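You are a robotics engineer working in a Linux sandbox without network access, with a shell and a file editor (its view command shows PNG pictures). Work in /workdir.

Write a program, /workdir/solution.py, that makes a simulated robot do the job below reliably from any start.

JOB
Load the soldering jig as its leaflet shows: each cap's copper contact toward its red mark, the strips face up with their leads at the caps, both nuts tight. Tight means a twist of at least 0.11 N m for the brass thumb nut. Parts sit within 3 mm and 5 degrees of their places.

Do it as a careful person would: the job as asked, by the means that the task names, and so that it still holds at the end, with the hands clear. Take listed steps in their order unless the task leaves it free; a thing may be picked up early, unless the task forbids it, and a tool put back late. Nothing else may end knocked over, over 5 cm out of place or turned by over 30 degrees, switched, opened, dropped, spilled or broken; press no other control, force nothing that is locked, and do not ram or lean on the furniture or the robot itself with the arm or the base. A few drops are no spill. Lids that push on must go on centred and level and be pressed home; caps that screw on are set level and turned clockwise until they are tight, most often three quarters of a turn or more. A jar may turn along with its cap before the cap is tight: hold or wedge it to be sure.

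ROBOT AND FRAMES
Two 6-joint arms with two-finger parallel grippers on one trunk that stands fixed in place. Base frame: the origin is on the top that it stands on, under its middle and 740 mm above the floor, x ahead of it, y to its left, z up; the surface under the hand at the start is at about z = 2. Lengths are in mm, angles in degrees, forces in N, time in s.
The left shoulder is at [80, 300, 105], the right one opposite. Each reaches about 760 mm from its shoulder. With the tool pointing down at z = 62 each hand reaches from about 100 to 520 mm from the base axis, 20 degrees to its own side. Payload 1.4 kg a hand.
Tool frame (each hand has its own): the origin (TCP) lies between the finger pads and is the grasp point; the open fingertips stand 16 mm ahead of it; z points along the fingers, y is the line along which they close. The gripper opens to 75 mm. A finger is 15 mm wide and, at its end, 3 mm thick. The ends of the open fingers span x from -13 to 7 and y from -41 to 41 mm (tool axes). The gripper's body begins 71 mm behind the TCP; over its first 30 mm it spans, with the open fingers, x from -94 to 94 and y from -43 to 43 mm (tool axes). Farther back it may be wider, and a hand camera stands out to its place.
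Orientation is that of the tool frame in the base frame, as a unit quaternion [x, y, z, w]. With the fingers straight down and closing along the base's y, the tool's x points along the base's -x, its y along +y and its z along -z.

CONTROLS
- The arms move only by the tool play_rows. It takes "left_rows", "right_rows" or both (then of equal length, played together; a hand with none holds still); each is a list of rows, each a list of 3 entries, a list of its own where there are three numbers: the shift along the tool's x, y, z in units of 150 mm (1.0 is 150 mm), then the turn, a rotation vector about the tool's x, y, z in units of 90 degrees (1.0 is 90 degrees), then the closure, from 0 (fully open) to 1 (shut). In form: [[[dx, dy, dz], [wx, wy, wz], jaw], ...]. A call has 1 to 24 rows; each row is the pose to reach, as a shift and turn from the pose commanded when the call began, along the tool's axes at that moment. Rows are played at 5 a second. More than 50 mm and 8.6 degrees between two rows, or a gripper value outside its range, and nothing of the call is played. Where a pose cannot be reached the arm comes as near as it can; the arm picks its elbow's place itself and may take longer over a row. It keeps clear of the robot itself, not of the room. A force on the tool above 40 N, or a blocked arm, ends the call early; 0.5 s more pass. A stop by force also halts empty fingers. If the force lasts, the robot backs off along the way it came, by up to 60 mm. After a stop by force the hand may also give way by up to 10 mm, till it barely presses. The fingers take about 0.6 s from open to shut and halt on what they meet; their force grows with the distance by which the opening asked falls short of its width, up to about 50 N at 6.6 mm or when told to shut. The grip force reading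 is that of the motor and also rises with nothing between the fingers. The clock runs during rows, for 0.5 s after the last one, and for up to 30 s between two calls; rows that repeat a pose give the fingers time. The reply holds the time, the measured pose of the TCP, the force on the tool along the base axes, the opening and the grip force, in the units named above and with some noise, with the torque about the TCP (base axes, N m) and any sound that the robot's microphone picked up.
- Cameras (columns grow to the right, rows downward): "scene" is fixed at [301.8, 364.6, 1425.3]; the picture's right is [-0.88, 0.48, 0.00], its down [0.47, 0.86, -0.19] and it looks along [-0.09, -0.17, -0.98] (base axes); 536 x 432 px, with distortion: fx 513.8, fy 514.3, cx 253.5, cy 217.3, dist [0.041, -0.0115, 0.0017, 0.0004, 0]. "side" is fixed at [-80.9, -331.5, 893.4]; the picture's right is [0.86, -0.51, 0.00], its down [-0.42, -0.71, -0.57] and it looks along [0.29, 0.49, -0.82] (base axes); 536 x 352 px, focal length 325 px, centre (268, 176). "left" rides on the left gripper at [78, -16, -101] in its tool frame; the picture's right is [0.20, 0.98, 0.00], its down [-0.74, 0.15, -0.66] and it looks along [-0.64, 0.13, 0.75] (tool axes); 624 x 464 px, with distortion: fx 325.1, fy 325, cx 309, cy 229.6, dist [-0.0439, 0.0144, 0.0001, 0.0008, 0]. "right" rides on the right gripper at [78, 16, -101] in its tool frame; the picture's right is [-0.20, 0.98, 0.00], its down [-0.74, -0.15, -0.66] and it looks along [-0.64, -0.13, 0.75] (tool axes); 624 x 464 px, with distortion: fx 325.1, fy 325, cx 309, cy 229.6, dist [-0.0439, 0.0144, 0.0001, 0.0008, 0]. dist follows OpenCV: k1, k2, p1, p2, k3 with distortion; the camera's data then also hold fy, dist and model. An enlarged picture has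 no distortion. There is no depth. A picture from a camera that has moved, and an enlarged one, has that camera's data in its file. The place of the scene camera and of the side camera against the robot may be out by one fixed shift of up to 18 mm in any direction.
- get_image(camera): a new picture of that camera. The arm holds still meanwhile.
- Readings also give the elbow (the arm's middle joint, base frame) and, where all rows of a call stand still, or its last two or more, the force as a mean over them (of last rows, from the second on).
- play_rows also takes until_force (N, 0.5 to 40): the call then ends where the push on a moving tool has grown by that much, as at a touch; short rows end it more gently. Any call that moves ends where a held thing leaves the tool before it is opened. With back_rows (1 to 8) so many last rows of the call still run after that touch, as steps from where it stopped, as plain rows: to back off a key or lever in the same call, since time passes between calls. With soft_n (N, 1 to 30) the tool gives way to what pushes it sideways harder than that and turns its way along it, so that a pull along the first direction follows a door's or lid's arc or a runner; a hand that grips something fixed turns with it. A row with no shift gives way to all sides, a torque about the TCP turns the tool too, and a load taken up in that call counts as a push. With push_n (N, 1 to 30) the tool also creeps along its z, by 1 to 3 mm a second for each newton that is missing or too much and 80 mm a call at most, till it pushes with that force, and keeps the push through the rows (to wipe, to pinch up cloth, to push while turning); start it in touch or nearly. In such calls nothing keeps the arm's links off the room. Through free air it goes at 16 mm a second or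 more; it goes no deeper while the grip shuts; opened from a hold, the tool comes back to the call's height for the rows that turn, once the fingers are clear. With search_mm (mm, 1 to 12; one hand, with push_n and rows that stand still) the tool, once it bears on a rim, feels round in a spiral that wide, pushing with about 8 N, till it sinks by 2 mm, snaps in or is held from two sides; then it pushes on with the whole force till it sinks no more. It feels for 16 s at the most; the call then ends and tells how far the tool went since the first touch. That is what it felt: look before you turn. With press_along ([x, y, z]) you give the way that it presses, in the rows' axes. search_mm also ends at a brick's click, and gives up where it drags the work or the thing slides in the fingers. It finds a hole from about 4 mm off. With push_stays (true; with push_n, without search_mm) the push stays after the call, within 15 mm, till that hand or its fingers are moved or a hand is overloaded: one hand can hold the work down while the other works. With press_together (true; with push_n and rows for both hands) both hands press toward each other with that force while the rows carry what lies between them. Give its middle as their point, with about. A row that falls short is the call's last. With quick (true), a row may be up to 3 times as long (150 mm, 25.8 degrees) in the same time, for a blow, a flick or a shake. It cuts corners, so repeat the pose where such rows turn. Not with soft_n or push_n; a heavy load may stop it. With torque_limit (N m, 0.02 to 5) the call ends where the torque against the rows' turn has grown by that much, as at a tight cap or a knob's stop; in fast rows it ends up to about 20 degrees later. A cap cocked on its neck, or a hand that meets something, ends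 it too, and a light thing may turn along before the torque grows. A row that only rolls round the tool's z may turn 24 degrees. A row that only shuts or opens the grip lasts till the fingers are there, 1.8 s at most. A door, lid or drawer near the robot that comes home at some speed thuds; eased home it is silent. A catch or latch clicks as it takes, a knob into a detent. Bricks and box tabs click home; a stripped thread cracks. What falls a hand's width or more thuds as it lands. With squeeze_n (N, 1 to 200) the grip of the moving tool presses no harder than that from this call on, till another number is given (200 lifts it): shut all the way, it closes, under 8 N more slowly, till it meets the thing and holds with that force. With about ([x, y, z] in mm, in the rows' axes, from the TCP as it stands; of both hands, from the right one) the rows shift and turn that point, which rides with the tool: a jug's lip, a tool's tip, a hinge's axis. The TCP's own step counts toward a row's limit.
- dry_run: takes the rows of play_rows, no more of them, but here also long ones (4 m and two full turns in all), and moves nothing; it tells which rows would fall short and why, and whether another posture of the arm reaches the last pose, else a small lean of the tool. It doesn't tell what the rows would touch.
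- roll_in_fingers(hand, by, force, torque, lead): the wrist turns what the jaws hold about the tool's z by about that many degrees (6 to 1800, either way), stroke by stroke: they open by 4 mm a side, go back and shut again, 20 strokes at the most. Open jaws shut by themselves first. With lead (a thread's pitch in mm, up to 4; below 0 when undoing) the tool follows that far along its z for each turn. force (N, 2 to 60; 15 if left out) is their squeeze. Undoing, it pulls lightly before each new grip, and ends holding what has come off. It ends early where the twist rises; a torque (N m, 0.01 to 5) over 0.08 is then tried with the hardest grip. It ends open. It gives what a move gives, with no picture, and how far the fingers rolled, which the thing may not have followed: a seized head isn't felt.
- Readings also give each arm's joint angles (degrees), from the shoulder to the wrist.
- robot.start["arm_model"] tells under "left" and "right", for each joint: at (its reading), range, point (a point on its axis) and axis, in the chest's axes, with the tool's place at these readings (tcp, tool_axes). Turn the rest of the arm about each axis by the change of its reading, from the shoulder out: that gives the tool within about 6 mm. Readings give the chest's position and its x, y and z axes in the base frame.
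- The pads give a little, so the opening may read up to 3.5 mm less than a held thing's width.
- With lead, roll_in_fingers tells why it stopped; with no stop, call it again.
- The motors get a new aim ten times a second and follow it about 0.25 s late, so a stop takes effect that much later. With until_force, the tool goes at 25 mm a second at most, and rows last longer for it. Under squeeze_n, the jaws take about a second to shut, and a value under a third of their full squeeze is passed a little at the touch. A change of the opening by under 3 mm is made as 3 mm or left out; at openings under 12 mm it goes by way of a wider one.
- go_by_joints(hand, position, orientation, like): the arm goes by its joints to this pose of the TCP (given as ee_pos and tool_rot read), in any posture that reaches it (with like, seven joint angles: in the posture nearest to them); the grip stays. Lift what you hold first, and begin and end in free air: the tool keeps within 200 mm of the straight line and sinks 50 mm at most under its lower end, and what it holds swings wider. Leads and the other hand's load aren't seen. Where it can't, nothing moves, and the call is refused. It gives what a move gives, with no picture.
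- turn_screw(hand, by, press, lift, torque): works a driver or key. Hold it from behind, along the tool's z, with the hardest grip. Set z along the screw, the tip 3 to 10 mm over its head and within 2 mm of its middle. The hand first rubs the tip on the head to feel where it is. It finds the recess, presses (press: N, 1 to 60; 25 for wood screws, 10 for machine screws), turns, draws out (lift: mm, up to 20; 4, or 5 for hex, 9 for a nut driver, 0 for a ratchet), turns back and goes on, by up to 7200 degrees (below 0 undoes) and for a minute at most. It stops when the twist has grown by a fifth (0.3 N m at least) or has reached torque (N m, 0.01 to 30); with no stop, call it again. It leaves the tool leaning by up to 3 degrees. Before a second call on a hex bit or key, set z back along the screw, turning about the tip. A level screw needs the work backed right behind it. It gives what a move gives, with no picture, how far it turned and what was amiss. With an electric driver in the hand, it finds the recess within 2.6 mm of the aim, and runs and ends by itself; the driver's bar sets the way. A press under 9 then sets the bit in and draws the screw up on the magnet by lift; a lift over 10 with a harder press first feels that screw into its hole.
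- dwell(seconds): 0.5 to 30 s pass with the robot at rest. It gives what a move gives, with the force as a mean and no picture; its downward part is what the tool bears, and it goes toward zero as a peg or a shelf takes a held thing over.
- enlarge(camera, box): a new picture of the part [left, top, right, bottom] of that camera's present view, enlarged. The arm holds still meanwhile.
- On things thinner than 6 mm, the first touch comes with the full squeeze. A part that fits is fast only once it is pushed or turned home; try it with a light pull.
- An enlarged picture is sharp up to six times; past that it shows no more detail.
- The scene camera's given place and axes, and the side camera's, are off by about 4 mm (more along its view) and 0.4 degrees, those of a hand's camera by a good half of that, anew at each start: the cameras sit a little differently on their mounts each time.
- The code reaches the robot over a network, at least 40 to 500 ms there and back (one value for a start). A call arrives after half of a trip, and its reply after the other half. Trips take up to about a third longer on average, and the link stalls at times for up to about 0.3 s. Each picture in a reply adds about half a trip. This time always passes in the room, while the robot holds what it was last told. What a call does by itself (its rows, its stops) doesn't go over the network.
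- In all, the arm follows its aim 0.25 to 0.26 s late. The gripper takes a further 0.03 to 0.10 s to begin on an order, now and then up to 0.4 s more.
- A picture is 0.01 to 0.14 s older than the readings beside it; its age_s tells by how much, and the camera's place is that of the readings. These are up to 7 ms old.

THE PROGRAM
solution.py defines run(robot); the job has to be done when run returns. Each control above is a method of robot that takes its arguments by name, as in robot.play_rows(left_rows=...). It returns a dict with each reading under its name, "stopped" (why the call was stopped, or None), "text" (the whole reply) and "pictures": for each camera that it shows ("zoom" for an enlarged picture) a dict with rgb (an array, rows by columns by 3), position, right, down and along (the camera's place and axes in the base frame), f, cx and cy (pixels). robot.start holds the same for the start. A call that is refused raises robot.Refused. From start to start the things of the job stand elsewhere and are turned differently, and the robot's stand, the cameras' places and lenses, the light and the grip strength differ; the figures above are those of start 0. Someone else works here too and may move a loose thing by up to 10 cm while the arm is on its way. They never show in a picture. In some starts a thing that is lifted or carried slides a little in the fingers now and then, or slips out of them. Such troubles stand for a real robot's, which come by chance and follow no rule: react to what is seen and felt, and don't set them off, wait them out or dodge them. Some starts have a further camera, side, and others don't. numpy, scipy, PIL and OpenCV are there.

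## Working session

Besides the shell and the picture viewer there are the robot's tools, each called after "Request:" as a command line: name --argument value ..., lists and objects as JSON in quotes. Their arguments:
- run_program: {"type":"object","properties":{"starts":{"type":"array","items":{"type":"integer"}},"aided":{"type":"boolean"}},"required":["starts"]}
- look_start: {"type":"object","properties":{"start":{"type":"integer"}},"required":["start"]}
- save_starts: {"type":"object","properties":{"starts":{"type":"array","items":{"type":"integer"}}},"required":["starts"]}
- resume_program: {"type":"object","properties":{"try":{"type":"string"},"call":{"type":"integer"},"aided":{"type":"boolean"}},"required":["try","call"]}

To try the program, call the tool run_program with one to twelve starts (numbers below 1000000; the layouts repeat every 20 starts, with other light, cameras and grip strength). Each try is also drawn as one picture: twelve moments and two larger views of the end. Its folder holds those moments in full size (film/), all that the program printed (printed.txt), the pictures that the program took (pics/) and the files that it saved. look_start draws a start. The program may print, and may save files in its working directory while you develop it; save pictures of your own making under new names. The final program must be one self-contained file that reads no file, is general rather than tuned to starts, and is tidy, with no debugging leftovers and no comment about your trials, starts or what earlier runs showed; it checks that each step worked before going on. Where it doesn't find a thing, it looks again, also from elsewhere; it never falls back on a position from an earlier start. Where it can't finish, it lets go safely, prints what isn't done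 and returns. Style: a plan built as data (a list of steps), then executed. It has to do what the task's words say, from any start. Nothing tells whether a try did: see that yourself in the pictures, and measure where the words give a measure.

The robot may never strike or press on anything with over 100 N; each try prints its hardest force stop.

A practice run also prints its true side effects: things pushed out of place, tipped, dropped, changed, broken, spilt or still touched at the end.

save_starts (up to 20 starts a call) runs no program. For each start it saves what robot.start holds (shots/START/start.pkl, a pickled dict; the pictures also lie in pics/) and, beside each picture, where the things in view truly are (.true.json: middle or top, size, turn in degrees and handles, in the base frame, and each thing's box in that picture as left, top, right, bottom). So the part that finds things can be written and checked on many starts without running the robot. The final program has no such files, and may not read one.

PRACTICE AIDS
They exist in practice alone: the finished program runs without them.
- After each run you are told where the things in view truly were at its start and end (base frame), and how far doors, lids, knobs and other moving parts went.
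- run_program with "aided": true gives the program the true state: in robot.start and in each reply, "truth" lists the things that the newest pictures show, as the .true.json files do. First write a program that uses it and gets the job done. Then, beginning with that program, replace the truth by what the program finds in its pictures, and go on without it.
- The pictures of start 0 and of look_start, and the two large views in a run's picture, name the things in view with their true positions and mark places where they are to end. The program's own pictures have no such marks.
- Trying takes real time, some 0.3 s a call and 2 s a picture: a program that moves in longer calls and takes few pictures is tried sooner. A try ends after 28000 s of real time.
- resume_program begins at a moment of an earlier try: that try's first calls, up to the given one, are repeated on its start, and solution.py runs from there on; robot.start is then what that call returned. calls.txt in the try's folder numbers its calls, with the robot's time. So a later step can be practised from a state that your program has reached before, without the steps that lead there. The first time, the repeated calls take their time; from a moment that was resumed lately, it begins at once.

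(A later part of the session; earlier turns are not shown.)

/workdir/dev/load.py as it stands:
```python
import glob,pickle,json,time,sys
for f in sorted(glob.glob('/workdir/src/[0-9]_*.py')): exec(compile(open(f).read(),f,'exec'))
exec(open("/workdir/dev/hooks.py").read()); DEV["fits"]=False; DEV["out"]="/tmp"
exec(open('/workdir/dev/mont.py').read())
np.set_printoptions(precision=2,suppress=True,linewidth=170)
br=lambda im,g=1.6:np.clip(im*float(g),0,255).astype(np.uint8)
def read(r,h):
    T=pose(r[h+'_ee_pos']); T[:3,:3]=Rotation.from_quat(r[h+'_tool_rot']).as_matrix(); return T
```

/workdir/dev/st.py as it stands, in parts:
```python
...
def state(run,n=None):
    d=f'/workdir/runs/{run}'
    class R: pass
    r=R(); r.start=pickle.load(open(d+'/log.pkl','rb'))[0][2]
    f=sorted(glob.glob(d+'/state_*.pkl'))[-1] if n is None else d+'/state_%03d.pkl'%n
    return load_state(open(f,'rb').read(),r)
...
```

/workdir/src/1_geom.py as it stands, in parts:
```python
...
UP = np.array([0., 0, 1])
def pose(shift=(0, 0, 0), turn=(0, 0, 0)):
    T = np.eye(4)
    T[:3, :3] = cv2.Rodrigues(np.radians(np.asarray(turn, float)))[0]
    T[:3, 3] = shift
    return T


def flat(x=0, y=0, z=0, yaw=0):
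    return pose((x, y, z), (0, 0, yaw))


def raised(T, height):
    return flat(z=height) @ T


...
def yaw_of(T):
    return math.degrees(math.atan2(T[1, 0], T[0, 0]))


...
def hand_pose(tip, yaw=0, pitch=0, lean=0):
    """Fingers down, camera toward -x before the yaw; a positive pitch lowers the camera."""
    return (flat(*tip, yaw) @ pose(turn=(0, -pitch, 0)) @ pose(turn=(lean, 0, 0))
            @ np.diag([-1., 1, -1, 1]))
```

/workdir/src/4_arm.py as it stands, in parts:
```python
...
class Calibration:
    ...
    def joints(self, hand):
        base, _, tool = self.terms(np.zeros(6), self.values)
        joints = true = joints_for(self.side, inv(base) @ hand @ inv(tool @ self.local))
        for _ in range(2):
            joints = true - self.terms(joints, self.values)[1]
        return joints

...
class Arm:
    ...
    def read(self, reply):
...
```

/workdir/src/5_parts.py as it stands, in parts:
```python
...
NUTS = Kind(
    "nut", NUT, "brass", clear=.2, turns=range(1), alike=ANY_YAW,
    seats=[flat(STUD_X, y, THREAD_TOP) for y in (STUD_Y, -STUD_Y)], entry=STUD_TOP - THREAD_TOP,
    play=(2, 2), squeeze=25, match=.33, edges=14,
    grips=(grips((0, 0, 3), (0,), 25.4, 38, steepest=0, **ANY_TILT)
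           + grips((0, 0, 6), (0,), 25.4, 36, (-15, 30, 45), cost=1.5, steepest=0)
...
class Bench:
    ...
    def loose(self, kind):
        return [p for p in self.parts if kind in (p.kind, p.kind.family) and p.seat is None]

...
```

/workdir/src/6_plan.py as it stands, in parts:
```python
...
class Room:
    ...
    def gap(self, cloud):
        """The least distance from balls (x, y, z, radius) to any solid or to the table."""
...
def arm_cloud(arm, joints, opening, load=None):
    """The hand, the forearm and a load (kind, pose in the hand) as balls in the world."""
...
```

```bash
cd /workdir && cat src/4_arm.py; tail -60 runs/050_start95/notes.txt | cut -c1-200; ls runs/050_start95/state*
```

```text
# -------------------------------------------------------------------------------- arms
# A hand's frame is the tool frame moved to the fingertips. Joints are counted as azimuth,
# shoulder, elbow, wrist pitch, wrist yaw and roll.

SIDES = dict(left=1, right=-1)
JOINT_LOW = np.array([-148, -88, 25, -88, -88, -118])
JOINT_HIGH = np.array([148, 118, 175, 88, 88, 118])
JOINT_FRICTION = np.array([.07, .22, .12, .45, .45, .45])    # how far a joint trails its aim
JOINT_STIFFNESS = np.array([250, 400, 350, 15, 15, 10])       # N m a radian
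SHAKE = np.outer((3, -3, 2.4, -2.4, 1.8, -1.8, 1.2, -1.2, .6, 0), JOINT_FRICTION * (1, 1, -1, -1, 1, 1))
FLEX = .08      # mm a newton that the fingertips give upward without the readings showing it
TIP_AHEAD, FULL_OPENING = 16, 75
LINKS = (((0, 1, 0), (20, 0, 0)), ((0, 1, 0), (0, 0, 264)), ((0, 1, 0), (245, 0, 60)),
         ((0, 0, 1), (74, 0, 0)), ((1, 0, 0), (0, 0, 0)))
WRIST_TO_HAND = pose((166.3 + TIP_AHEAD, 0, -44), (0, 90, 0))

# Cross-sections (z, x range, y range) of a finger, from its pad, and of the parts behind it.
FINGER = ((.4, (-5.8, 5.6), (0, 2.8)), (-11.5, (-16.5, 5.6), (0, 5)), (-25, (-27, 6), (0, 7.6)),
          (-66, (-45, 10), (0, 23)), (-87, (-45, 12), (0, 26)))
PALM = ((-84, (-96, 12), span(72)), (-125, (-96, 12), span(72)))
WRIST = ((-125, (-96, 12), span(45)), (-190, (-110, 10), span(45)))
FINGER_OUTLINE = np.array([(5.3, 7.2, -24.5), (5.5, 2.6, .3), (4.7, 0, 0), (-5.6, 0, 0), (-16, 0, -11.5)])


def shoulder(side):
    return np.array([60., 300 * SIDES[side], 105])


def link_frames(side, joints):
    frames = [flat(*shoulder(side), joints[0])]
    for (axis, offset), angle in zip(LINKS, joints[1:] - (0, 90, 0, 0, 0)):
        frames.append(frames[-1] @ pose(offset, np.multiply(axis, angle)))
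    return frames + [frames[-1] @ WRIST_TO_HAND]


def joints_for(side, hand):
    """Inverse kinematics; out of reach, the elbow comes out straighter than its limit."""
    wrist = hand @ inv(WRIST_TO_HAND)
    centre, along = wrist[:3, 3] - shoulder(side), wrist[:3, 0]
    azimuth = math.atan2(centre[1], centre[0])
    ahead, aside, up = along @ flat(yaw=math.degrees(azimuth))[:3, :3]
    slope = math.atan2(ahead, up) % (2 * math.pi)
    r, h = norm(centre[:2]) - 20 - 74 * math.sin(slope), centre[2] - 74 * math.cos(slope)
    upper, fore = 264, math.hypot(245, 60)
    bend = math.acos(np.clip((r * r + h * h - upper ** 2 - fore ** 2) / (2 * upper * fore), -1, 1))
    lift = math.atan2(r, h) - math.atan2(fore * math.sin(bend), upper + fore * math.cos(bend))
    elbow = bend + math.atan2(60, 245)
    joints = np.degrees([azimuth, lift, elbow, slope - lift - elbow, math.asin(np.clip(aside, -1, 1)), 0])
    unrolled = link_frames(side, joints)[-1]
    joints[5] = yaw_of(inv(unrolled) @ hand)
    return joints


def spring(side, joints, force):
    """How far the joints must be aimed beyond their place for the fingertips to push so."""
    frames = link_frames(side, joints)
    axes = [(0, 0, 1), *(axis for axis, _ in LINKS)]
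    torques = [T[:3, :3] @ axis @ np.cross((frames[-1] - T)[:3, 3], force) for T, axis in zip(frames, axes)]
    return np.degrees(torques / JOINT_STIFFNESS / 1000)


def joint_margin(joints):
    return min((joints - JOINT_LOW).min(), (JOINT_HIGH - joints).min())


def section_corners(sections):
    return np.array([[(x, y, z) for x, y in itertools.product(xs, ys)] for z, xs, ys in sections], float)


def gripper_corners(opening):
    """For either finger and for the palm, the corners of each cross-section."""
    finger = section_corners(FINGER) + (0, opening / 2, 0)
    return [finger, finger * (1, -1, 1), section_corners(PALM)]


def finger_edges(picture, T):
    """The silhouettes of the fully open fingertips."""
    parts = []
    for sign in (1, -1):
        corners = (FINGER_OUTLINE + (0, FULL_OPENING / 2, 0)) * (1, sign, 1)
        middle = picture.project(apply(T, corners.mean(0)))
        for a, b, count in zip(corners, corners[1:], (14, 3, 8, 8)):
            points = np.linspace(a, b, count + 2)[1:-1]
            uv = picture.project(apply(T, points))
            across = unit(uv[-1] - uv[0])[::-1] * (1, -1)
            parts.append((points, uv, np.tile(across * np.sign(across @ (uv[0] - middle)), (count, 1))))
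    points, uv, normals = (np.vstack(column) for column in zip(*parts))
    changes = unit(np.array([LOG_COLOURS[c] - LOG_COLOURS["black"] for c in ("mat", "table")]))
    return Edges(points, uv, normals, np.tile(changes, (len(uv), 1, 1)))


class Calibration:
    """Where a hand truly is for given joint readings, learnt from its sightings of the jig."""
    # base shift and tilt, joint offsets, joint sag under gravity, hand shift and turn
    SPREAD = np.array([12, 12, 6, .3, .3, *[2] * 6, .5, 1, 3, 3, 4, 4, 4, .4, .4, .4])
    NOISE = np.array([.7, .7, .7, .17, .17, .17])

    def __init__(self, side):
        self.side, self.values, self.sightings = side, np.zeros(len(self.SPREAD)), []
        self.local = np.eye(4)      # what the latest sighting left unexplained

    def terms(self, joints, values):
        upper, fore, hand = np.radians(np.cumsum(joints[1:4]))
        yaw = math.radians(joints[4])
        wrist_load = .22 * math.sin(hand) * math.cos(yaw)
        elbow_load = wrist_load + .55 * math.sin(fore - .2)
        loads = (elbow_load + .8 * math.sin(upper), elbow_load, wrist_load,
                 -.12 * math.cos(hand) * math.sin(yaw))
        base = pose(shoulder(self.side) + values[:3], (*values[3:5], 0)) @ pose(-shoulder(self.side))
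        return base, values[5:11] + (0, *values[11:15] * loads, 0), pose(values[15:18], values[18:])

    def predicted(self, joints, values):
        base, offsets, tool = self.terms(joints, values)
        return base @ link_frames(self.side, joints + offsets)[-1] @ tool

    def hand(self, joints):
        return self.predicted(joints, self.values) @ self.local

    def joints(self, hand):
        base, _, tool = self.terms(np.zeros(6), self.values)
        joints = true = joints_for(self.side, inv(base) @ hand @ inv(tool @ self.local))
        for _ in range(2):
            joints = true - self.terms(joints, self.values)[1]
        return joints

    def misses(self, values):
        changes = [inv(seen) @ self.predicted(joints, values) for joints, seen in self.sightings]
        return np.array([np.r_[T[:3, 3], turn_of(T)] / self.NOISE for T in changes])

    def learn(self, joints, hand):
        """Take in a sighting from a new posture, and drop any that the others contradict."""
        fresh = all(abs(other - joints).max() > 12 for other, _ in self.sightings)
        if fresh:
            self.sightings.append((joints, hand))
        while fresh:
            self.values = least_squares(
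                lambda values: np.r_[self.misses(values).ravel(), values / self.SPREAD],
                self.values, x_scale=self.SPREAD, max_nfev=8, loss="soft_l1", f_scale=2).x
            errors = norm(self.misses(self.values), axis=1)
            note("      learnt", errors, level=2)  #DBG
            fresh = len(errors) > 3 and errors.max() > 9
            if fresh:
                del self.sightings[errors.argmax()]
        self.local = inv(self.predicted(joints, self.values)) @ hand


class Arm:
    """One arm, moved and read in the world frame."""

    def __init__(self, robot, side):
        self.robot, self.side, self.calibration = robot, side, Calibration(side)
        self.jaw, self.idle, self.bias = 0., 0., np.zeros(6)
        self.read(robot.start)
        self.forget_aim()
        self.mount = self.given_mount = inv(self.reading) @ Picture(robot.start["pictures"][side]).pose

    @property
    def hand(self):
        return self.calibration.hand(self.joints)

    @property
    def unloaded_hand(self):
        """Where the fingertips are while they bear on something, the arm's give allowed for."""
        return raised(self.hand, FLEX * max(0, self.force[2] - self.idle))

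    def read(self, reply):
        tool = pose(reply[f"{self.side}_ee_pos"])
        tool[:3, :3] = Rotation.from_quat(reply[f"{self.side}_tool_rot"]).as_matrix()
        self.reading = tool @ flat(z=TIP_AHEAD)
        self.joints = joints_for(self.side, self.reading)
        self.width = reply[f"{self.side}_gripper_width"]
        self.force = np.array(reply.get(f"{self.side}_mean force", reply[f"{self.side}_contact_force"]))
        self.torque = np.array(reply[f"{self.side}_wrist_torque"])
        self.reply = reply

    def forget_aim(self):
        """After a stop of either arm, rows count from about where the hand is."""
        self.aim, self.aim_known = self.reading, False
        self.target, self.trail = self.joints, np.zeros(6)

    def restore_aim(self):
        """In free air: state the aim outright, so that rows count from a known pose."""
        if not self.aim_known:
            joints = np.clip(self.joints, JOINT_LOW + 1, JOINT_HIGH - 1)
            self.aim = link_frames(self.side, joints)[-1]
            tool = self.aim @ flat(z=-TIP_AHEAD)
            self.read(self.robot.go_by_joints(
                hand=self.side, position=tool[:3, 3].tolist(), like=self.reply[f"{self.side}_joint angles"],
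                orientation=Rotation.from_matrix(tool[:3, :3]).as_quat().tolist()))
            self.aim_known = True

    def set_out(self):
        """Before a long move: drop what held only at the last place."""
        self.calibration.local, self.bias = np.eye(4), np.zeros(6)
        self.restore_aim()

    def play(self, aims, **options):
        """Send poses, as the robot reckons them, as rows."""
        back = flat(z=-TIP_AHEAD)
        for first in range(0, len(aims), 24):
            batch = aims[first:first + 24]
            changes = [inv(self.aim @ back) @ T @ back for T in batch]
            rows = [[(T[:3, 3] / 150).tolist(), (turn_of(T) / 90).tolist(), self.jaw] for T in changes]
            self.read(self.robot.play_rows(**{f"{self.side}_rows": rows}, **options))
            self.aim = batch[-1]
            dev_trace(self, options)  #DBG
            if self.reply["stopped"] or any("out of reach" in key for key in self.reply):
                note("   STOPPED", self.side, self.reply["stopped"], [k for k in self.reply if "reach" in k])  #DBG
                self.forget_aim()
                raise Stopped(f"the {self.side} arm stopped: {self.reply['stopped'] or 'out of reach'}")

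    def follow(self, route, step=35, rest=2, shake=False, **options):
        """Go through joint readings, leading each joint by its friction.

        A shake at the end, which dies away, leaves each joint free of its friction.
        """
        if min(map(joint_margin, route)) < -.5:
            raise Trouble(f"a pose is out of the {self.side} arm's reach")
        aims, command = [], joints_for(self.side, self.aim)
        for joints in route:
            self.trail = np.clip(self.trail + 5 * (joints - self.target), -JOINT_FRICTION, JOINT_FRICTION)
            goal = np.clip(joints + self.bias + self.trail, JOINT_LOW + .3, JOINT_HIGH - .3)
            aims += self.rows_between(command, goal, step)
            self.target, command = joints, goal
        if shake:
            self.trail = np.zeros(6)
            aims += [link_frames(self.side, self.target + self.bias + swing)[-1] for swing in SHAKE]
        self.play(aims + aims[-1:] * rest, **options)

    def rows_between(self, start, goal, step):
        for count in itertools.count(1):
            aims = [link_frames(self.side, q)[-1] for q in np.linspace(start, goal, count + 1)]
            if all(norm((inv(A) @ B)[:3, 3]) < step and norm(turn_of(inv(A) @ B)) < 7.5
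                   for A, B in zip(aims, aims[1:])):
                return aims[1:]

    def line(self, hand, step=8, **options):
        """Move the fingertips straight to a pose."""
        start = self.hand
        change = inv(start) @ hand
        count = int(max(norm(change[:3, 3]) / step, norm(turn_of(change)) / 5)) + 1
        shares = np.linspace(0, 1, count + 1)[1:]
        poses = [start @ pose(change[:3, 3] * t, turn_of(change) * t) for t in shares]
        self.follow([self.calibration.joints(T) for T in poses], **options)

    def within_reach(self, hand):
        """The pose, drawn toward the shoulder as far as the arm's reach demands."""
        inward = unit((shoulder(self.side) - hand[:3, 3]) * (1, 1, 0))
        best, choice = -np.inf, hand
        for T in (pose(way * inward) @ hand for way in range(0, 120, 3)):
            margin = joint_margin(self.calibration.joints(T))
            if margin > 1:
                return T
            if margin > best + .2:
                best, choice = margin, T
        return choice

    def lift(self, height, step=6):
        self.line(self.within_reach(raised(self.hand, height)), step)

    def press(self, steps, **options):
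        """In touch with something: go through (pose, force) pairs."""
        route = [self.calibration.joints(T) for T, _ in steps]
        self.follow([q + spring(self.side, q, force) for q, (_, force) in zip(route, steps)], **options)

    def settle(self, hand, within=1., reach=0, tries=5):
        """Move to a pose until the fingertips, and points `reach` mm from them, are that near."""
        for _ in range(tries):
            self.line(hand, rest=1, shake=True)
            self.bias = np.clip(self.bias + .3 * (self.target - self.joints), -.5, .5)
            change = inv(hand) @ self.hand
            note("      settle", self.hand[:3, 3] - hand[:3, 3], turn_of(change), level=2)  #DBG
            if norm(change[:3, 3]) + reach * math.radians(norm(turn_of(change))) < within:
                break

    def touch_down(self, depth, step=1.2, force=5):
        """Lower the hand until it bears on something; its pose at first touch, or None."""
        start, self.idle = self.calibration.hand(self.target), np.clip(self.force[2], -1, 2)
        for drop in np.arange(step, depth + step, step):
            self.follow([self.calibration.joints(raised(start, -drop))], rest=3)
            note("      down", drop, self.hand[2, 3] - start[2, 3] + drop, self.force, level=2)  #DBG
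            if self.force[2] - self.idle > force:
                return self.unloaded_hand
        return None

    def set_opening(self, width, squeeze=200):
        self.jaw = float(np.clip(1 - width / FULL_OPENING, 0, 1))
        self.play([self.aim] * (2 if width else 5), squeeze_n=squeeze)

    def adopt(self, data):
        """A picture from this hand's camera, placed in the world and with the gripper masked."""
        picture = Picture(data)
        self.joints = joints_for(self.side, picture.pose @ inv(self.given_mount))
        picture.pose = self.mount
        for corners in gripper_corners(self.width):
            for near, far in zip(corners, corners[1:]):
                hull = cv2.convexHull(picture.project(np.vstack([near, far])).round().astype(np.int32))
                cv2.fillConvexPoly(picture.hidden, hull, 1)
        picture.hidden = cv2.dilate(picture.hidden, np.ones((7, 7), np.uint8))
        picture.pose = self.hand @ self.mount
        return picture

    def look(self):
        return self.adopt(self.robot.get_image(camera=self.side)["pictures"][self.side])

    def look_closer(self, picture, points):
        box = picture.box_around(points)
        return self.adopt(self.robot.enlarge(camera=self.side, box=box)["pictures"]["zoom"])

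    def find_fingertips(self):
        """Correct the camera's place on the hand by where it sees the open fingers."""
        wide = self.look()
        hand = self.hand
        close = self.look_closer(wide, apply(hand, [(0, -56, -25), (0, 56, -25), (0, 0, 8)]))
        wide.pose = close.pose = hand @ self.mount
        fit = Fit(slide_edges(wide, finger_edges, [hand], 16)[1])
        for picture in (wide, close):
            fit = fit_edges([picture], finger_edges, hand, fit.pose, hand, (3, 3, 3, .01, .01, .01), (5, 3))
        note("fingertips", self.side, (inv(hand) @ fit.pose)[:3, 3], fit.share)  #DBG
        if fit.good(.6):
            self.mount = inv(fit.pose) @ close.pose
        return fit.good(.6)


[746 1545]       brass 115 0.0
[747 1546]   spotted nut on its rim 0.0 0 [ 44. 124.   0.] 40.1 0.0 
[752 1552]     route 72.32 3
[755 1558]     route 70.76 3
[759 1563]     route 20.21 5
[763 1569]   spotted nut 0.85 116 [ 400.73 -240.99    2.27] 2.36 0.0 
[763 1569]       brass 208 0.87
[763 1569]       collar 0.1 0.13
[763 1570] == checkpoint 763 nut
[763 1570]     route 42.33 3
[766 1576]   inspected strip 0 [-0.36  0.31  0.01] -0.16 1.0
[767 1578]   inspected strip 2 [-0.31 -0.22  0.02] 0.04 1.0
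[768 1579]   inspected strip 1 [-0.2  -0.13  0.02] 0.02 1.0
[769 1580]   inspected strip 3 [ 0.42 -0.22  0.01] -0.03 1.0
[770 1582]   inspected strip 4 [0.37 0.45 0.01] -0.0 1.0
[771 1583]   inspected pressure bar 0 [-0.22 -0.03 -0.  ] 0.02 0.89
[772 1584]   inspected nut 0 [ 0.14 -0.19 -0.  ] 0.0 0.8
[772 1584]       brass 70 0.99
[781 1591]   spotted nut 0.26 15 [ 393.55 -223.73    1.93] 2.36 0.0 
[781 1591]   spotted upturned nut 0.25 14 [ 393.54 -228.73    2.  ] -177.64 0.0 
[782 1594]   spotted nut 0.18 11 [ 52.64 107.31  40.58] 0.1 0.0 
[782 1594]   spotted upturned nut 0.18 11 [ 52.   107.76  40.59] -179.9 0.0 
[783 1597]   spotted nut on its rim 0.25 17 [ 35.04 122.07  26.99] -165.1 0.0 
[784 1598]   spotted nut on its rim 0.0 0 [ 46. 124.   0.] 40.1 0.0 
[789 1604]     route 71.82 3
[792 1609]     route 70.76 3
[796 1615]     route 17.77 5
[800 1622]   spotted nut 0.86 116 [ 400.29 -241.47    2.39] -1.11 0.0 
[800 1622]       brass 208 0.87
[800 1622]       collar 0.1 0.12
[800 1623] == checkpoint 800 nut
[800 1623]     route 43.25 3
[803 1628]   inspected strip 0 [-0.36  0.3   0.01] -0.16 1.0
[804 1630]   inspected strip 2 [-0.29 -0.21  0.02] 0.04 1.0
[805 1631]   inspected strip 1 [-0.22 -0.14  0.01] 0.02 1.0
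[806 1632]   inspected strip 3 [ 0.42 -0.22  0.01] -0.03 1.0
[807 1634]   inspected strip 4 [0.37 0.44 0.01] 0.01 1.0
[808 1635]   inspected pressure bar 0 [-0.25  0.02 -0.  ] 0.02 0.89
[809 1636]   inspected nut 0 [ 0.15 -0.17 -0.  ] -0.0 0.8
[809 1636]       brass 70 0.99
[818 1644]   spotted nut 0.18 10 [ 392.21 -232.57    1.9 ] -1.11 0.0 
[818 1644]   spotted upturned nut 0.3 17 [ 387.11 -236.58    2.  ] 178.89 0.0 
[819 1646]   spotted nut 0.21 12 [ 52.54 110.12  40.59] 0.1 0.0 
[819 1646]   spotted upturned nut 0.18 11 [ 52.05 107.6   40.63] -179.9 0.0 
[820 1648]   spotted nut on its rim 0.43 29 [ 37.67 111.81  27.  ] -178.51 0.0 
[821 1649]   spotted nut on its rim 0.0 0 [ 46. 124.   0.] 40.1 0.0 
[826 1656]     route 72.71 3
[829 1662]     route 70.76 3
[833 1668]     route 18.55 5
[837 1674]   spotted nut 0.85 115 [ 400.89 -242.59    2.49] 0.95 0.0 
[837 1674]       brass 208 0.87
[837 1674]       collar 0.04 0.05
[837 1674] Traceback (most recent call last):
  File "solution.py", line 2385, in run
    step(w, *arguments)
    ~~~~^^^^^^^^^^^^^^^
  File "solution.py", line 2156, in load
    raise Trouble(f"no {kind.name} can be brought to its place")
<run_path>.Trouble: no nut can be brought to its place

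runs/050_start95/state_068.pkl
runs/050_start95/state_123.pkl
runs/050_start95/state_148.pkl
runs/050_start95/state_172.pkl
runs/050_start95/state_197.pkl
runs/050_start95/state_223.pkl
runs/050_start95/state_247.pkl
runs/050_start95/state_299.pkl
runs/050_start95/state_323.pkl
runs/050_start95/state_372.pkl
runs/050_start95/state_401.pkl
runs/050_start95/state_432.pkl
runs/050_start95/state_457.pkl
runs/050_start95/state_484.pkl
runs/050_start95/state_502.pkl
runs/050_start95/state_507.pkl
runs/050_start95/state_574.pkl
runs/050_start95/state_592.pkl
runs/050_start95/state_634.pkl
runs/050_start95/state_674.pkl
runs/050_start95/state_688.pkl
runs/050_start95/state_726.pkl
runs/050_start95/state_763.pkl
runs/050_start95/state_800.pkl
```

```bash
cd /workdir && mkdir -p /tmp/w && cat > /tmp/w/far1.py <<'EOF'
exec(open('dev/st.py').read())
w=state('050_start95',726)
b=w.bench
print([ (p.kind.name,p.seat,np.round((inv(b.jig)@p.pose)[:3,3])) for p in b.parts if p.seat is None])
print('jig',b.jig[:3,3],yaw_of(b.jig),'leaflet',b.leaflet[:3,3],yaw_of(b.leaflet))
nut=b.loose(NUTS)[0]
print(nut.pose[:3,3])
room=b.room(nut)
for arm in w.arms:
  for pitch in (-75,-60,-45,-30,-15,0,15,30,45,60):
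    for lean in (0,-9,9,-18,18):
        res=[]
        for yaw in range(0,360,9):
            rise = np.abs(np.sin(np.radians((pitch, lean)))) @ (4, .4 * 38)
            hand=flat(*nut.pose[:3,3],yaw)@hand_pose(np.array((0,0,3))+rise*UP,0,pitch,lean)
            js=[arm.calibration.joints(raised(hand,h)) for h in (0,24)]
            m=min(map(joint_margin,js))
            if m>0:
                g=min(room.gap(arm_cloud(arm,q,38)) for q in js)
                res.append((yaw,round(m),round(g,1)))
        if res: print(arm.side,pitch,lean,res)
EOF
OPENBLAS_NUM_THREADS=1 python3 /tmp/w/far1.py 2>&1 | cut -c1-400; grep -n "nut" runs/050_start95/printed.txt | head -20; ls runs/050_start95
```

```text
[('nut', None, array([ 400., -241.,    3.]))]
jig [261.69 145.25   0.  ] 0.09799374808616232 leaflet [542.67 157.73   0.  ] 0.09799374808616232
[661.93 -94.59   2.62]
left 60 -9 [(333, 1, np.float64(-70.1)), (342, 1, np.float64(-60.4))]
left 60 9 [(315, 2, np.float64(-64.3))]
left 60 -18 [(0, 3, np.float64(-54.1)), (342, 6, np.float64(-74.2)), (351, 8, np.float64(-62.8))]
left 60 18 [(297, 7, np.float64(-68.2)), (306, 8, np.float64(-62.9)), (315, 1, np.float64(-52.5))]
right -75 0 [(135, 2, np.float64(-73.4))]
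right -75 -9 [(126, 3, np.float64(-72.6))]
right -75 9 [(144, 0, np.float64(-72.9))]
right -75 -18 [(117, 4, np.float64(-72.5))]
right -60 -9 [(135, 0, np.float64(-65.2))]
right -60 -18 [(126, 3, np.float64(-63.6))]
right -60 18 [(279, 6, np.float64(-49.4))]
right -45 0 [(144, 3, np.float64(-66.4))]
right -45 -9 [(135, 8, np.float64(-66.7))]
right -45 -18 [(126, 12, np.float64(-63.3)), (135, 0, np.float64(-52.3))]
right -45 18 [(270, 1, np.float64(-22.9))]
right -30 -18 [(126, 13, np.float64(-59.2)), (135, 6, np.float64(-52.5))]
right -30 18 [(270, 6, np.float64(-13.9))]
right -15 -18 [(135, 8, np.float64(-48.1))]
right 30 -18 [(54, 1, np.float64(-41.0)), (63, 3, np.float64(-38.4)), (72, 0, np.float64(-34.1))]
right 30 18 [(324, 3, np.float64(-44.9)), (333, 5, np.float64(-40.2)), (342, 3, np.float64(-32.3))]
right 45 0 [(0, 32, np.float64(-46.4)), (9, 35, np.float64(-46.8)), (18, 36, np.float64(-40.9)), (27, 35, np.float64(-30.8)), (36, 32, np.float64(-30.8)), (45, 26, np.float64(-21.4)), (54, 16, np.float64(-13.0)), (342, 16, np.float64(-54.4)), (351, 26, np.float64(-51.4))]
right 45 -9 [(0, 21, np.float64(-58.6)), (9, 29, np.float64(-58.9)), (18, 35, np.float64(-45.4)), (27, 37, np.float64(-37.1)), (36, 38, np.float64(-31.9)), (45, 36, np.float64(-27.5)), (54, 32, np.float64(-21.8)), (63, 25, np.float64(-14.9)), (72, 13, np.float64(-7.0)), (351, 5, np.float64(-60.8))]
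right 45 9 [(0, 38, np.float64(-32.4)), (9, 37, np.float64(-31.8)), (18, 35, np.float64(-29.9)), (27, 30, np.float64(-26.6)), (36, 21, np.float64(-22.0)), (45, 5, np.float64(-16.3)), (324, 13, np.float64(-56.5)), (333, 26, np.float64(-50.6)), (342, 32, np.float64(-43.3)), (351, 36, np.float64(-38.7))]
right 45 -18 [(9, 19, np.float64(-66.8)), (18, 30, np.float64(-51.8)), (27, 37, np.float64(-44.7)), (36, 41, np.float64(-39.5)), (45, 42, np.float64(-31.2)), (54, 42, np.float64(-21.3)), (63, 40, np.float64(-17.4)), (72, 35, np.float64(-16.2)), (81, 27, np.float64(-7.3)), (90, 13, np.float64(-0.8))]
right 45 18 [(0, 41, np.float64(-17.0)), (9, 37, np.float64(-15.7)), (18, 31, np.float64(-13.5)), (27, 20, np.float64(-10.3)), (306, 13, np.float64(-64.6)), (315, 27, np.float64(-50.7)), (324, 35, np.float64(-47.3)), (333, 40, np.float64(-38.6)), (342, 43, np.float64(-30.4)), (351, 43, np.float64(-26.7))]
right 60 0 [(0, 59, np.float64(-34.0)), (9, 62, np.float64(-34.0)), (18, 63, np.float64(-34.0)), (27, 62, np.float64(-34.0)), (36, 59, np.float64(-34.0)), (45, 54, np.float64(-34.0)), (54, 47, np.float64(-34.0)), (63, 35, np.float64(-34.0)), (72, 16, np.float64(-34.0)), (324, 15, np.float64(-66.2)), (333, 35, np.float64(-61.0)), (342, 46, np.float64(-51.0)), (351, 54, np.float64(-43.7))]
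right 60 -9 [(0, 52, np.float64(-42.8)), (9, 58, np.float64(-36.0)), (18, 61, np.float64(-33.6)), (27, 63, np.float64(-33.6)), (36, 63, np.float64(-33.6)), (45, 60, np.float64(-33.6)), (54, 56, np.float64(-33.6)), (63, 49, np.float64(-33.6)), (72, 40, np.float64(-33.6)), (81, 23, np.float64(-33.6)), (333, 6, np.float64(-70.1)), (342, 31, np.float64(-60.4)), (351, 44, np.float64(-54.7))]
right 60 9 [(0, 63, np.float64(-33.6)), (9, 63, np.float64(-33.6)), (18, 61, np.float64(-33.6)), (27, 58, np.float64(-33.6)), (36, 52, np.float64(-33.6)), (45, 44, np.float64(-33.6)), (54, 32, np.float64(-33.6)), (63, 8, np.float64(-33.6)), (315, 23, np.float64(-64.3)), (324, 39, np.float64(-58.3)), (333, 49, np.float64(-48.4)), (342, 56, np.float64(-42.0)), (351, 60, np.float64(-33.6))]
right 60 -18 [(0, 42, np.float64(-54.1)), (9, 52, np.float64(-40.8)), (18, 58, np.float64(-36.3)), (27, 62, np.float64(-34.6)), (36, 64, np.float64(-34.6)), (45, 64, np.float64(-34.6)), (54, 63, np.float64(-34.6)), (63, 59, np.float64(-34.6)), (72, 50, np.float64(-34.6)), (81, 42, np.float64(-34.6)), (90, 30, np.float64(-34.6)), (351, 28, np.float64(-62.8))]
right 60 18 [(0, 64, np.float64(-34.6)), (9, 62, np.float64(-34.6)), (18, 58, np.float64(-34.6)), (27, 52, np.float64(-34.6)), (36, 43, np.float64(-34.6)), (45, 29, np.float64(-34.6)), (306, 30, np.float64(-62.9)), (315, 44, np.float64(-52.5)), (324, 53, np.float64(-46.2)), (333, 59, np.float64(-35.6)), (342, 63, np.float64(-34.6)), (351, 64, np.float64(-34.6))]
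1:Trying again: the nut is not where it was
2:[683 1455] TROUBLE nut the nut is not where it was
9:<run_path>.Trouble: no nut can be brought to its place
calls.txt
film
film.png
fit_011_001_JIG.pkl
fit_012_002_JIG.pkl
fit_021_003_PLATE.pkl
fit_021_004_PLATE.pkl
fit_022_005_BAR.pkl
fit_022_006_BAR.pkl
fit_023_007_STRIP.pkl
fit_024_008_STRIP.pkl
fit_025_009_STRIP.pkl
fit_026_010_STRIP.pkl
fit_027_011_STRIP.pkl
fit_028_012_CAP.pkl
fit_028_013_CAP.pkl
fit_029_014_CAP.pkl
fit_029_015_CAP.pkl
fit_030_016_CAP.pkl
fit_030_017_CAP.pkl
fit_031_018_CAP.pkl
fit_031_019_CAP.pkl
fit_032_020_CAP.pkl
fit_032_021_CAP.pkl
fit_033_022_NUT.pkl
fit_033_023_NUT.pkl
fit_034_024_NUT.pkl
fit_034_025_NUT.pkl
fit_040_026_JIG.pkl
fit_040_027_JIG.pkl
fit_040_028_JIG.pkl
fit_040_029_JIG.pkl
fit_040_030_JIG.pkl
fit_040_031_JIG.pkl
fit_040_032_JIG.pkl
fit_040_033_JIG.pkl
fit_040_034_JIG.pkl
fit_040_035_JIG.pkl
fit_042_036_JIG.pkl
fit_042_037_JIG.pkl
fit_042_038_JIG.pkl
fit_042_039_JIG.pkl
fit_042_040_JIG.pkl
fit_042_041_JIG.pkl
fit_042_042_JIG.pkl
fit_042_043_JIG.pkl
fit_042_044_JIG.pkl
fit_042_045_JIG.pkl
fit_045_046_JIG.pkl
fit_045_047_JIG.pkl
fit_045_048_JIG.pkl
fit_045_049_JIG.pkl
fit_045_050_JIG.pkl
fit_045_051_JIG.pkl
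fit_045_052_JIG.pkl
fit_045_053_JIG.pkl
fit_045_054_JIG.pkl
fit_045_055_JIG.pkl
fit_048_056_JIG.pkl
fit_048_057_JIG.pkl
fit_048_058_JIG.pkl
fit_048_059_JIG.pkl
fit_048_060_JIG.pkl
fit_048_061_JIG.pkl
fit_048_062_JIG.pkl
fit_048_063_JIG.pkl
fit_048_064_JIG.pkl
fit_048_065_JIG.pkl
fit_050_066_JIG.pkl
fit_050_067_JIG.pkl
fit_050_068_JIG.pkl
fit_050_069_JIG.pkl
fit_050_070_JIG.pkl
fit_050_071_JIG.pkl
fit_050_072_JIG.pkl
fit_050_073_JIG.pkl
fit_050_074_JIG.pkl
fit_050_075_JIG.pkl
fit_057_076_JIG.pkl
fit_057_077_JIG.pkl
fit_057_078_JIG.pkl
fit_057_079_JIG.pkl
fit_057_080_JIG.pkl
fit_057_081_JIG.pkl
fit_057_082_JIG.pkl
fit_057_083_JIG.pkl
fit_057_084_JIG.pkl
fit_057_085_JIG.pkl
fit_059_086_JIG.pkl
fit_059_087_JIG.pkl
fit_059_088_JIG.pkl
fit_059_089_JIG.pkl
fit_059_090_JIG.pkl
fit_059_091_JIG.pkl
fit_059_092_JIG.pkl
fit_059_093_JIG.pkl
fit_059_094_JIG.pkl
fit_059_095_JIG.pkl
fit_062_096_JIG.pkl
fit_062_097_JIG.pkl
fit_062_098_JIG.pkl
fit_062_099_JIG.pkl
fit_062_100_JIG.pkl
fit_062_101_JIG.pkl
fit_062_102_JIG.pkl
fit_062_103_JIG.pkl
fit_062_104_JIG.pkl
fit_062_105_JIG.pkl
fit_065_106_JIG.pkl
fit_065_107_JIG.pkl
fit_065_108_JIG.pkl
fit_065_109_JIG.pkl
fit_065_110_JIG.pkl
fit_065_111_JIG.pkl
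fit_065_112_JIG.pkl
fit_065_113_JIG.pkl
fit_065_114_JIG.pkl
fit_065_115_JIG.pkl
fit_068_116_JIG.pkl
fit_068_117_JIG.pkl
fit_068_118_JIG.pkl
fit_068_119_JIG.pkl
fit_068_120_JIG.pkl
fit_068_121_JIG.pkl
fit_068_122_JIG.pkl
fit_068_123_JIG.pkl
fit_068_124_JIG.pkl
fit_068_125_JIG.pkl
fit_079_126_NUT.pkl
fit_079_127_NUT.pkl
fit_080_128_NUT.pkl
fit_080_129_NUT.pkl
fit_081_130_PLATE.pkl
fit_081_131_PLATE.pkl
fit_082_132_BAR.pkl
fit_082_133_BAR.pkl
fit_083_134_STRIP.pkl
fit_083_135_STRIP.pkl
fit_084_136_STRIP.pkl
fit_084_137_STRIP.pkl
fit_085_138_STRIP.pkl
fit_085_139_STRIP.pkl
fit_086_140_STRIP.pkl
fit_086_141_STRIP.pkl
fit_087_142_STRIP.pkl
fit_087_143_STRIP.pkl
fit_088_144_CAP.pkl
fit_088_145_CAP.pkl
fit_089_146_CAP.pkl
fit_089_147_CAP.pkl
fit_090_148_CAP.pkl
fit_090_149_CAP.pkl
fit_091_150_CAP.pkl
fit_091_151_CAP.pkl
fit_092_152_CAP.pkl
fit_092_153_CAP.pkl
fit_098_154_CAP.pkl
fit_101_155_CAP.pkl
fit_109_156_JIG.pkl
fit_110_157_CAP.pkl
fit_126_158_CAP.pkl
fit_129_159_CAP.pkl
fit_137_160_JIG.pkl
fit_138_161_CAP.pkl
fit_151_162_CAP.pkl
fit_154_163_CAP.pkl
fit_162_164_JIG.pkl
fit_163_165_CAP.pkl
fit_175_166_CAP.pkl
fit_178_167_CAP.pkl
fit_188_168_JIG.pkl
fit_189_169_CAP.pkl
fit_201_170_CAP.pkl
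fit_204_171_CAP.pkl
fit_213_172_JIG.pkl
fit_214_173_CAP.pkl
fit_226_174_JIG.pkl
fit_226_175_CAP.pkl
fit_227_176_JIG.pkl
fit_227_177_CAP.pkl
fit_228_178_JIG.pkl
fit_228_179_CAP.pkl
fit_229_180_JIG.pkl
fit_229_181_CAP.pkl
fit_230_182_JIG.pkl
fit_230_183_CAP.pkl
fit_239_184_NUT.pkl
fit_239_185_NUT.pkl
fit_240_186_NUT.pkl
fit_240_187_NUT.pkl
fit_241_188_PLATE.pkl
fit_241_189_PLATE.pkl
fit_242_190_BAR.pkl
fit_242_191_BAR.pkl
fit_243_192_STRIP.pkl
fit_243_193_STRIP.pkl
fit_244_194_STRIP.pkl
fit_244_195_STRIP.pkl
fit_245_196_STRIP.pkl
fit_245_197_STRIP.pkl
fit_246_198_STRIP.pkl
fit_246_199_STRIP.pkl
fit_247_200_STRIP.pkl
fit_247_201_STRIP.pkl
fit_248_202_JIG.pkl
fit_248_203_CAP.pkl
fit_249_204_JIG.pkl
fit_249_205_CAP.pkl
fit_250_206_JIG.pkl
fit_250_207_CAP.pkl
fit_251_208_JIG.pkl
fit_251_209_CAP.pkl
fit_252_210_JIG.pkl
fit_252_211_CAP.pkl
fit_261_212_NUT.pkl
fit_261_213_NUT.pkl
fit_262_214_NUT.pkl
fit_262_215_NUT.pkl
fit_263_216_PLATE.pkl
fit_263_217_PLATE.pkl
fit_264_218_BAR.pkl
fit_264_219_BAR.pkl
fit_265_220_STRIP.pkl
fit_265_221_STRIP.pkl
fit_266_222_STRIP.pkl
fit_266_223_STRIP.pkl
fit_267_224_STRIP.pkl
fit_267_225_STRIP.pkl
fit_268_226_STRIP.pkl
fit_268_227_STRIP.pkl
fit_269_228_STRIP.pkl
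fit_269_229_STRIP.pkl
fit_274_230_PLATE.pkl
fit_274_231_PLATE.pkl
fit_274_232_PLATE.pkl
fit_274_233_PLATE.pkl
fit_276_234_PLATE.pkl
fit_285_235_JIG.pkl
fit_285_236_PLATE.pkl
fit_294_237_JIG.pkl
fit_294_238_PLATE.pkl
fit_302_239_JIG.pkl
fit_302_240_CAP.pkl
fit_303_241_JIG.pkl
fit_303_242_CAP.pkl
fit_304_243_JIG.pkl
fit_304_244_CAP.pkl
fit_305_245_JIG.pkl
fit_305_246_CAP.pkl
fit_306_247_JIG.pkl
fit_306_248_CAP.pkl
fit_307_249_JIG.pkl
fit_307_250_PLATE.pkl
fit_316_251_NUT.pkl
fit_316_252_NUT.pkl
fit_317_253_NUT.pkl
fit_317_254_NUT.pkl
fit_318_255_BAR.pkl
fit_318_256_BAR.pkl
fit_319_257_STRIP.pkl
fit_319_258_STRIP.pkl
fit_320_259_STRIP.pkl
fit_320_260_STRIP.pkl
fit_321_261_STRIP.pkl
fit_321_262_STRIP.pkl
fit_322_263_STRIP.pkl
fit_322_264_STRIP.pkl
fit_323_265_STRIP.pkl
fit_323_266_STRIP.pkl
fit_332_267_NUT.pkl
fit_332_268_NUT.pkl
fit_333_269_NUT.pkl
fit_333_270_NUT.pkl
fit_334_271_BAR.pkl
fit_334_272_BAR.pkl
fit_335_273_STRIP.pkl
fit_335_274_STRIP.pkl
fit_336_275_STRIP.pkl
fit_336_276_STRIP.pkl
fit_337_277_STRIP.pkl
fit_337_278_STRIP.pkl
fit_338_279_STRIP.pkl
fit_338_280_STRIP.pkl
fit_339_281_STRIP.pkl
fit_339_282_STRIP.pkl
fit_345_283_STRIP.pkl
fit_348_284_STRIP.pkl
fit_359_285_JIG.pkl
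fit_360_286_STRIP.pkl
fit_375_287_STRIP.pkl
fit_378_288_STRIP.pkl
fit_387_289_JIG.pkl
fit_388_290_STRIP.pkl
fit_408_291_STRIP.pkl
fit_411_292_STRIP.pkl
fit_419_293_JIG.pkl
fit_420_294_STRIP.pkl
fit_435_295_STRIP.pkl
fit_438_296_STRIP.pkl
fit_446_297_JIG.pkl
fit_447_298_STRIP.pkl
fit_460_299_STRIP.pkl
fit_463_300_STRIP.pkl
fit_471_301_JIG.pkl
fit_472_302_STRIP.pkl
fit_487_303_JIG.pkl
fit_487_304_STRIP.pkl
fit_488_305_JIG.pkl
fit_488_306_STRIP.pkl
fit_489_307_JIG.pkl
fit_489_308_STRIP.pkl
fit_490_309_JIG.pkl
fit_490_310_STRIP.pkl
fit_491_311_JIG.pkl
fit_491_312_STRIP.pkl
fit_500_313_NUT.pkl
fit_500_314_NUT.pkl
fit_501_315_NUT.pkl
fit_501_316_NUT.pkl
fit_502_317_BAR.pkl
fit_502_318_BAR.pkl
fit_503_319_JIG.pkl
fit_503_320_CAP.pkl
fit_504_321_JIG.pkl
fit_504_322_CAP.pkl
fit_505_323_JIG.pkl
fit_505_324_CAP.pkl
fit_506_325_JIG.pkl
fit_506_326_CAP.pkl
fit_507_327_JIG.pkl
fit_507_328_CAP.pkl
fit_508_329_JIG.pkl
fit_508_330_STRIP.pkl
fit_509_331_JIG.pkl
fit_509_332_STRIP.pkl
fit_510_333_JIG.pkl
fit_510_334_STRIP.pkl
fit_511_335_JIG.pkl
fit_511_336_STRIP.pkl
fit_512_337_JIG.pkl
fit_512_338_STRIP.pkl
fit_521_339_NUT.pkl
fit_521_340_NUT.pkl
fit_522_341_NUT.pkl
fit_522_342_NUT.pkl
fit_523_343_BAR.pkl
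fit_523_344_BAR.pkl
fit_529_345_BAR.pkl
fit_531_346_BAR.pkl
fit_544_347_JIG.pkl
fit_545_348_BAR.pkl
fit_555_349_JIG.pkl
fit_556_350_BAR.pkl
fit_567_351_JIG.pkl
fit_568_352_BAR.pkl
fit_577_353_JIG.pkl
fit_577_354_STRIP.pkl
fit_578_355_JIG.pkl
fit_578_356_STRIP.pkl
fit_579_357_JIG.pkl
fit_579_358_STRIP.pkl
fit_580_359_JIG.pkl
fit_580_360_STRIP.pkl
fit_581_361_JIG.pkl
fit_581_362_STRIP.pkl
fit_582_363_JIG.pkl
fit_582_364_BAR.pkl
fit_591_365_NUT.pkl
fit_591_366_NUT.pkl
fit_592_367_NUT.pkl
fit_592_368_NUT.pkl
fit_593_369_JIG.pkl
fit_593_370_STRIP.pkl
fit_594_371_JIG.pkl
fit_594_372_STRIP.pkl
fit_595_373_JIG.pkl
fit_595_374_STRIP.pkl
fit_596_375_JIG.pkl
fit_596_376_STRIP.pkl
fit_597_377_JIG.pkl
fit_597_378_STRIP.pkl
fit_598_379_JIG.pkl
fit_598_380_BAR.pkl
fit_607_381_NUT.pkl
fit_607_382_NUT.pkl
fit_608_383_NUT.pkl
fit_608_384_NUT.pkl
fit_614_385_NUT.pkl
fit_617_386_NUT.pkl
fit_642_387_NUT.pkl
fit_645_388_NUT.pkl
fit_655_389_JIG.pkl
fit_656_390_HELD_NUT.pkl
fit_665_391_JIG.pkl
fit_666_392_HELD_NUT.pkl
fit_683_393_NUT.pkl
fit_683_394_NUT.pkl
fit_689_395_JIG.pkl
fit_689_396_STRIP.pkl
fit_690_397_JIG.pkl
fit_690_398_STRIP.pkl
fit_691_399_JIG.pkl
fit_691_400_STRIP.pkl
fit_692_401_JIG.pkl
fit_692_402_STRIP.pkl
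fit_693_403_JIG.pkl
fit_693_404_STRIP.pkl
fit_694_405_JIG.pkl
fit_694_406_BAR.pkl
fit_695_407_JIG.pkl
fit_695_408_NUT.pkl
fit_704_409_NUT.pkl
fit_704_410_NUT.pkl
fit_704_411_UPTURNED_NUT.pkl
fit_704_412_UPTURNED_NUT.pkl
fit_705_413_NUT.pkl
fit_705_414_NUT.pkl
fit_705_415_UPTURNED_NUT.pkl
fit_705_416_UPTURNED_NUT.pkl
fit_706_417_WHEEL.pkl
fit_706_418_WHEEL.pkl
fit_726_419_NUT.pkl
fit_726_420_NUT.pkl
fit_729_421_JIG.pkl
fit_729_422_STRIP.pkl
fit_730_423_JIG.pkl
fit_730_424_STRIP.pkl
fit_731_425_JIG.pkl
fit_731_426_STRIP.pkl
fit_732_427_JIG.pkl
fit_732_428_STRIP.pkl
fit_733_429_JIG.pkl
fit_733_430_STRIP.pkl
fit_734_431_JIG.pkl
fit_734_432_BAR.pkl
fit_735_433_JIG.pkl
fit_735_434_NUT.pkl
fit_744_435_NUT.pkl
fit_744_436_NUT.pkl
fit_744_437_UPTURNED_NUT.pkl
fit_744_438_UPTURNED_NUT.pkl
fit_745_439_NUT.pkl
fit_745_440_NUT.pkl
fit_746_441_WHEEL.pkl
fit_746_442_WHEEL.pkl
fit_747_443_WHEEL.pkl
fit_747_444_WHEEL.pkl
fit_763_445_NUT.pkl
fit_763_446_NUT.pkl
fit_766_447_JIG.pkl
fit_766_448_STRIP.pkl
fit_767_449_JIG.pkl
fit_767_450_STRIP.pkl
fit_768_451_JIG.pkl
fit_768_452_STRIP.pkl
fit_769_453_JIG.pkl
fit_769_454_STRIP.pkl
fit_770_455_JIG.pkl
fit_770_456_STRIP.pkl
fit_771_457_JIG.pkl
fit_771_458_BAR.pkl
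fit_772_459_JIG.pkl
fit_772_460_NUT.pkl
fit_781_461_NUT.pkl
fit_781_462_NUT.pkl
fit_781_463_UPTURNED_NUT.pkl
fit_781_464_UPTURNED_NUT.pkl
fit_782_465_NUT.pkl
fit_782_466_NUT.pkl
fit_782_467_UPTURNED_NUT.pkl
fit_782_468_UPTURNED_NUT.pkl
fit_783_469_WHEEL.pkl
fit_783_470_WHEEL.pkl
fit_784_471_WHEEL.pkl
fit_784_472_WHEEL.pkl
fit_800_473_NUT.pkl
fit_800_474_NUT.pkl
fit_803_475_JIG.pkl
fit_803_476_STRIP.pkl
fit_804_477_JIG.pkl
fit_804_478_STRIP.pkl
fit_805_479_JIG.pkl
fit_805_480_STRIP.pkl
fit_806_481_JIG.pkl
fit_806_482_STRIP.pkl
fit_807_483_JIG.pkl
fit_807_484_STRIP.pkl
fit_808_485_JIG.pkl
fit_808_486_BAR.pkl
fit_809_487_JIG.pkl
fit_809_488_NUT.pkl
fit_818_489_NUT.pkl
fit_818_490_NUT.pkl
fit_818_491_UPTURNED_NUT.pkl
fit_818_492_UPTURNED_NUT.pkl
fit_819_493_NUT.pkl
fit_819_494_NUT.pkl
fit_819_495_UPTURNED_NUT.pkl
fit_819_496_UPTURNED_NUT.pkl
fit_820_497_WHEEL.pkl
fit_820_498_WHEEL.pkl
fit_821_499_WHEEL.pkl
fit_821_500_WHEEL.pkl
fit_837_501_NUT.pkl
fit_837_502_NUT.pkl
log.pkl
notes.txt
pics
printed.txt
solution.py
state_068.pkl
state_123.pkl
state_148.pkl
state_172.pkl
state_197.pkl
state_223.pkl
state_247.pkl
state_299.pkl
state_323.pkl
state_372.pkl
state_401.pkl
state_432.pkl
state_457.pkl
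state_484.pkl
state_502.pkl
state_507.pkl
state_574.pkl
state_592.pkl
state_634.pkl
state_674.pkl
state_688.pkl
state_726.pkl
state_763.pkl
state_800.pkl
trace.pkl
```

```bash
cd /workdir && cat /tmp/w/c1.py; cat dev/plantest.py; grep -l "not where it was" runs/*/printed.txt | wc -l; ls runs | wc -l; grep -h "not where it was" runs/*/printed.txt | grep Trying | sort | uniq -c
```

```text
exec(open('dev/plantest.py').read().split("if __name__")[0])
s=int(sys.argv[1]); w=bench_of(s); b=w.bench
b.parts=[Part(k,b.jig@T,i) for k in (CAPS,PLATES,STRIPS,BARS) for i,T in enumerate(k.seats)]
b.berth=0
kind=globals()[sys.argv[2]]
for x in (-54,77,82,146,151):
    row=''
    for y in (-174,-140,-123,-84,-78,-72,-26,26,32,78,84,123,140,174):
        T=b.jig@flat(x,y,BOARD_TOP if -40<x<200 and abs(y)<160 else 2)
        p=Part(kind,T); b.parts.append(p); m=best_move(b,w.arms,kind,()); b.parts.pop()
        row+='%4s'%('-' if m is None else '%d'%m.cost)
    print('%4d'%x,row,flush=True)
exec(open('dev/load.py').read())
class R: pass
def bench_of(s):
    r=R(); r.start=pickle.load(open(f'shots/{s}/start.pkl','rb')); w=Worker(r); b=w.bench
    th={}
    for f in glob.glob(f'shots/{s}/pics/*.true.json'):
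        for t in json.load(open(f))['things']: th[(t['name'],tuple(t['centre']))]=t
    th=list(th.values()); st=[t['centre'] for t in th if 'strip' in t['name']]
    b.jig=flat(st[0][0]-53.5,max(c[1] for c in st)+254); b.rack=b.jig@flat(68,-316); b.leaflet=b.jig@flat(280,0)
    for t in th:
        n,c,y=t['name'],t['centre'],t['yaw']
        if 'switch cap' in n: b.parts.append(Part(CAPS,flat(*c[:2],2,y+180)))
        if 'strip' in n: b.parts.append(Part(STRIPS,flat(c[0]+14.5,c[1],24,0)))
        if 'plate' in n: b.parts.append(Part(PLATES,flat(*c[:2],2,y+90)@flat(7,0)))
        if 'bar' in n: b.parts.append(Part(BARS,flat(*c[:2],2,y+90)))
        if 'nut' in n: b.parts.append(Part(NUTS,flat(*c[:2],2,0)))
        if 'jig leaflet' in n: b.leaflet=flat(*c[:2],0,y+90)@flat(-96.5)
    return w
if __name__=='__main__':
  for s in map(int,sys.argv[1:]):
    w=bench_of(s); b=w.bench; o=[]; t0=time.time()
    for k in KINDS:
        for i in range(len(k.seats)):
            for leg in range(3):
                L=b.loose(k)
                if not L: break
                m=best_move(b,w.arms,k,())
                if m is None:
                    o.append('!!%s%s'%(k.name.split()[-1],[apply(inv(b.jig),p.pose[:3,3])[:2].round().tolist() for p in L])); L[0].pose=b.jig@k.seats[i]; L[0].seat=i; break
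                p=m.part; pitch=90-np.degrees(np.arccos(m.grip.hand[2,0])); g=''
                a=m.arm; a.joints=a.calibration.joints(raised(m.origin@m.grip.hand,15))
                try: route_to(a,raised(m.goal@m.grip.hand,k.entry+16),b.room(p),round(m.grip.width),(k,inv(m.grip.hand)))
                except Trouble: g='NOWAY'
                o.append('%s%s%.0f/p%d%s%s%s'%(k.name.split()[-1][0],m.arm.side[0].upper(),m.cost,round(-pitch),'l'*int(abs(m.grip.hand[2,1])>.05)+'o'*int(k is BARS and abs(m.grip.hand[1,3])>5),'' if m.seat is not None else '>',g)); p.pose=m.goal
                if m.seat is not None: p.seat=i; break
    print(s,b.jig[:2,3],*o,'%.0fs'%(time.time()-t0),flush=True)
34
149
     34 Trying again: the cap is not where it was
      1 Trying again: the keeper plate is not where it was
     19 Trying again: the nut is not where it was
      7 Trying again: the nut on its rim is not where it was
      2 Trying again: the strip is not where it was
```

```bash
cd /workdir && ls runs/050_start95/pics | tail -8; python3 - <<'EOF'
import cv2,glob
f=sorted(glob.glob('/workdir/runs/050_start95/pics/*right*.png'))
print(f[-3:])
EOF
```

```text
880_right.json
880_right.png
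885_left.json
885_left.png
894_right.json
894_right.png
895_zoom.json
895_zoom.png
['/workdir/runs/050_start95/pics/856_right.png', '/workdir/runs/050_start95/pics/880_right.png', '/workdir/runs/050_start95/pics/894_right.png']
```

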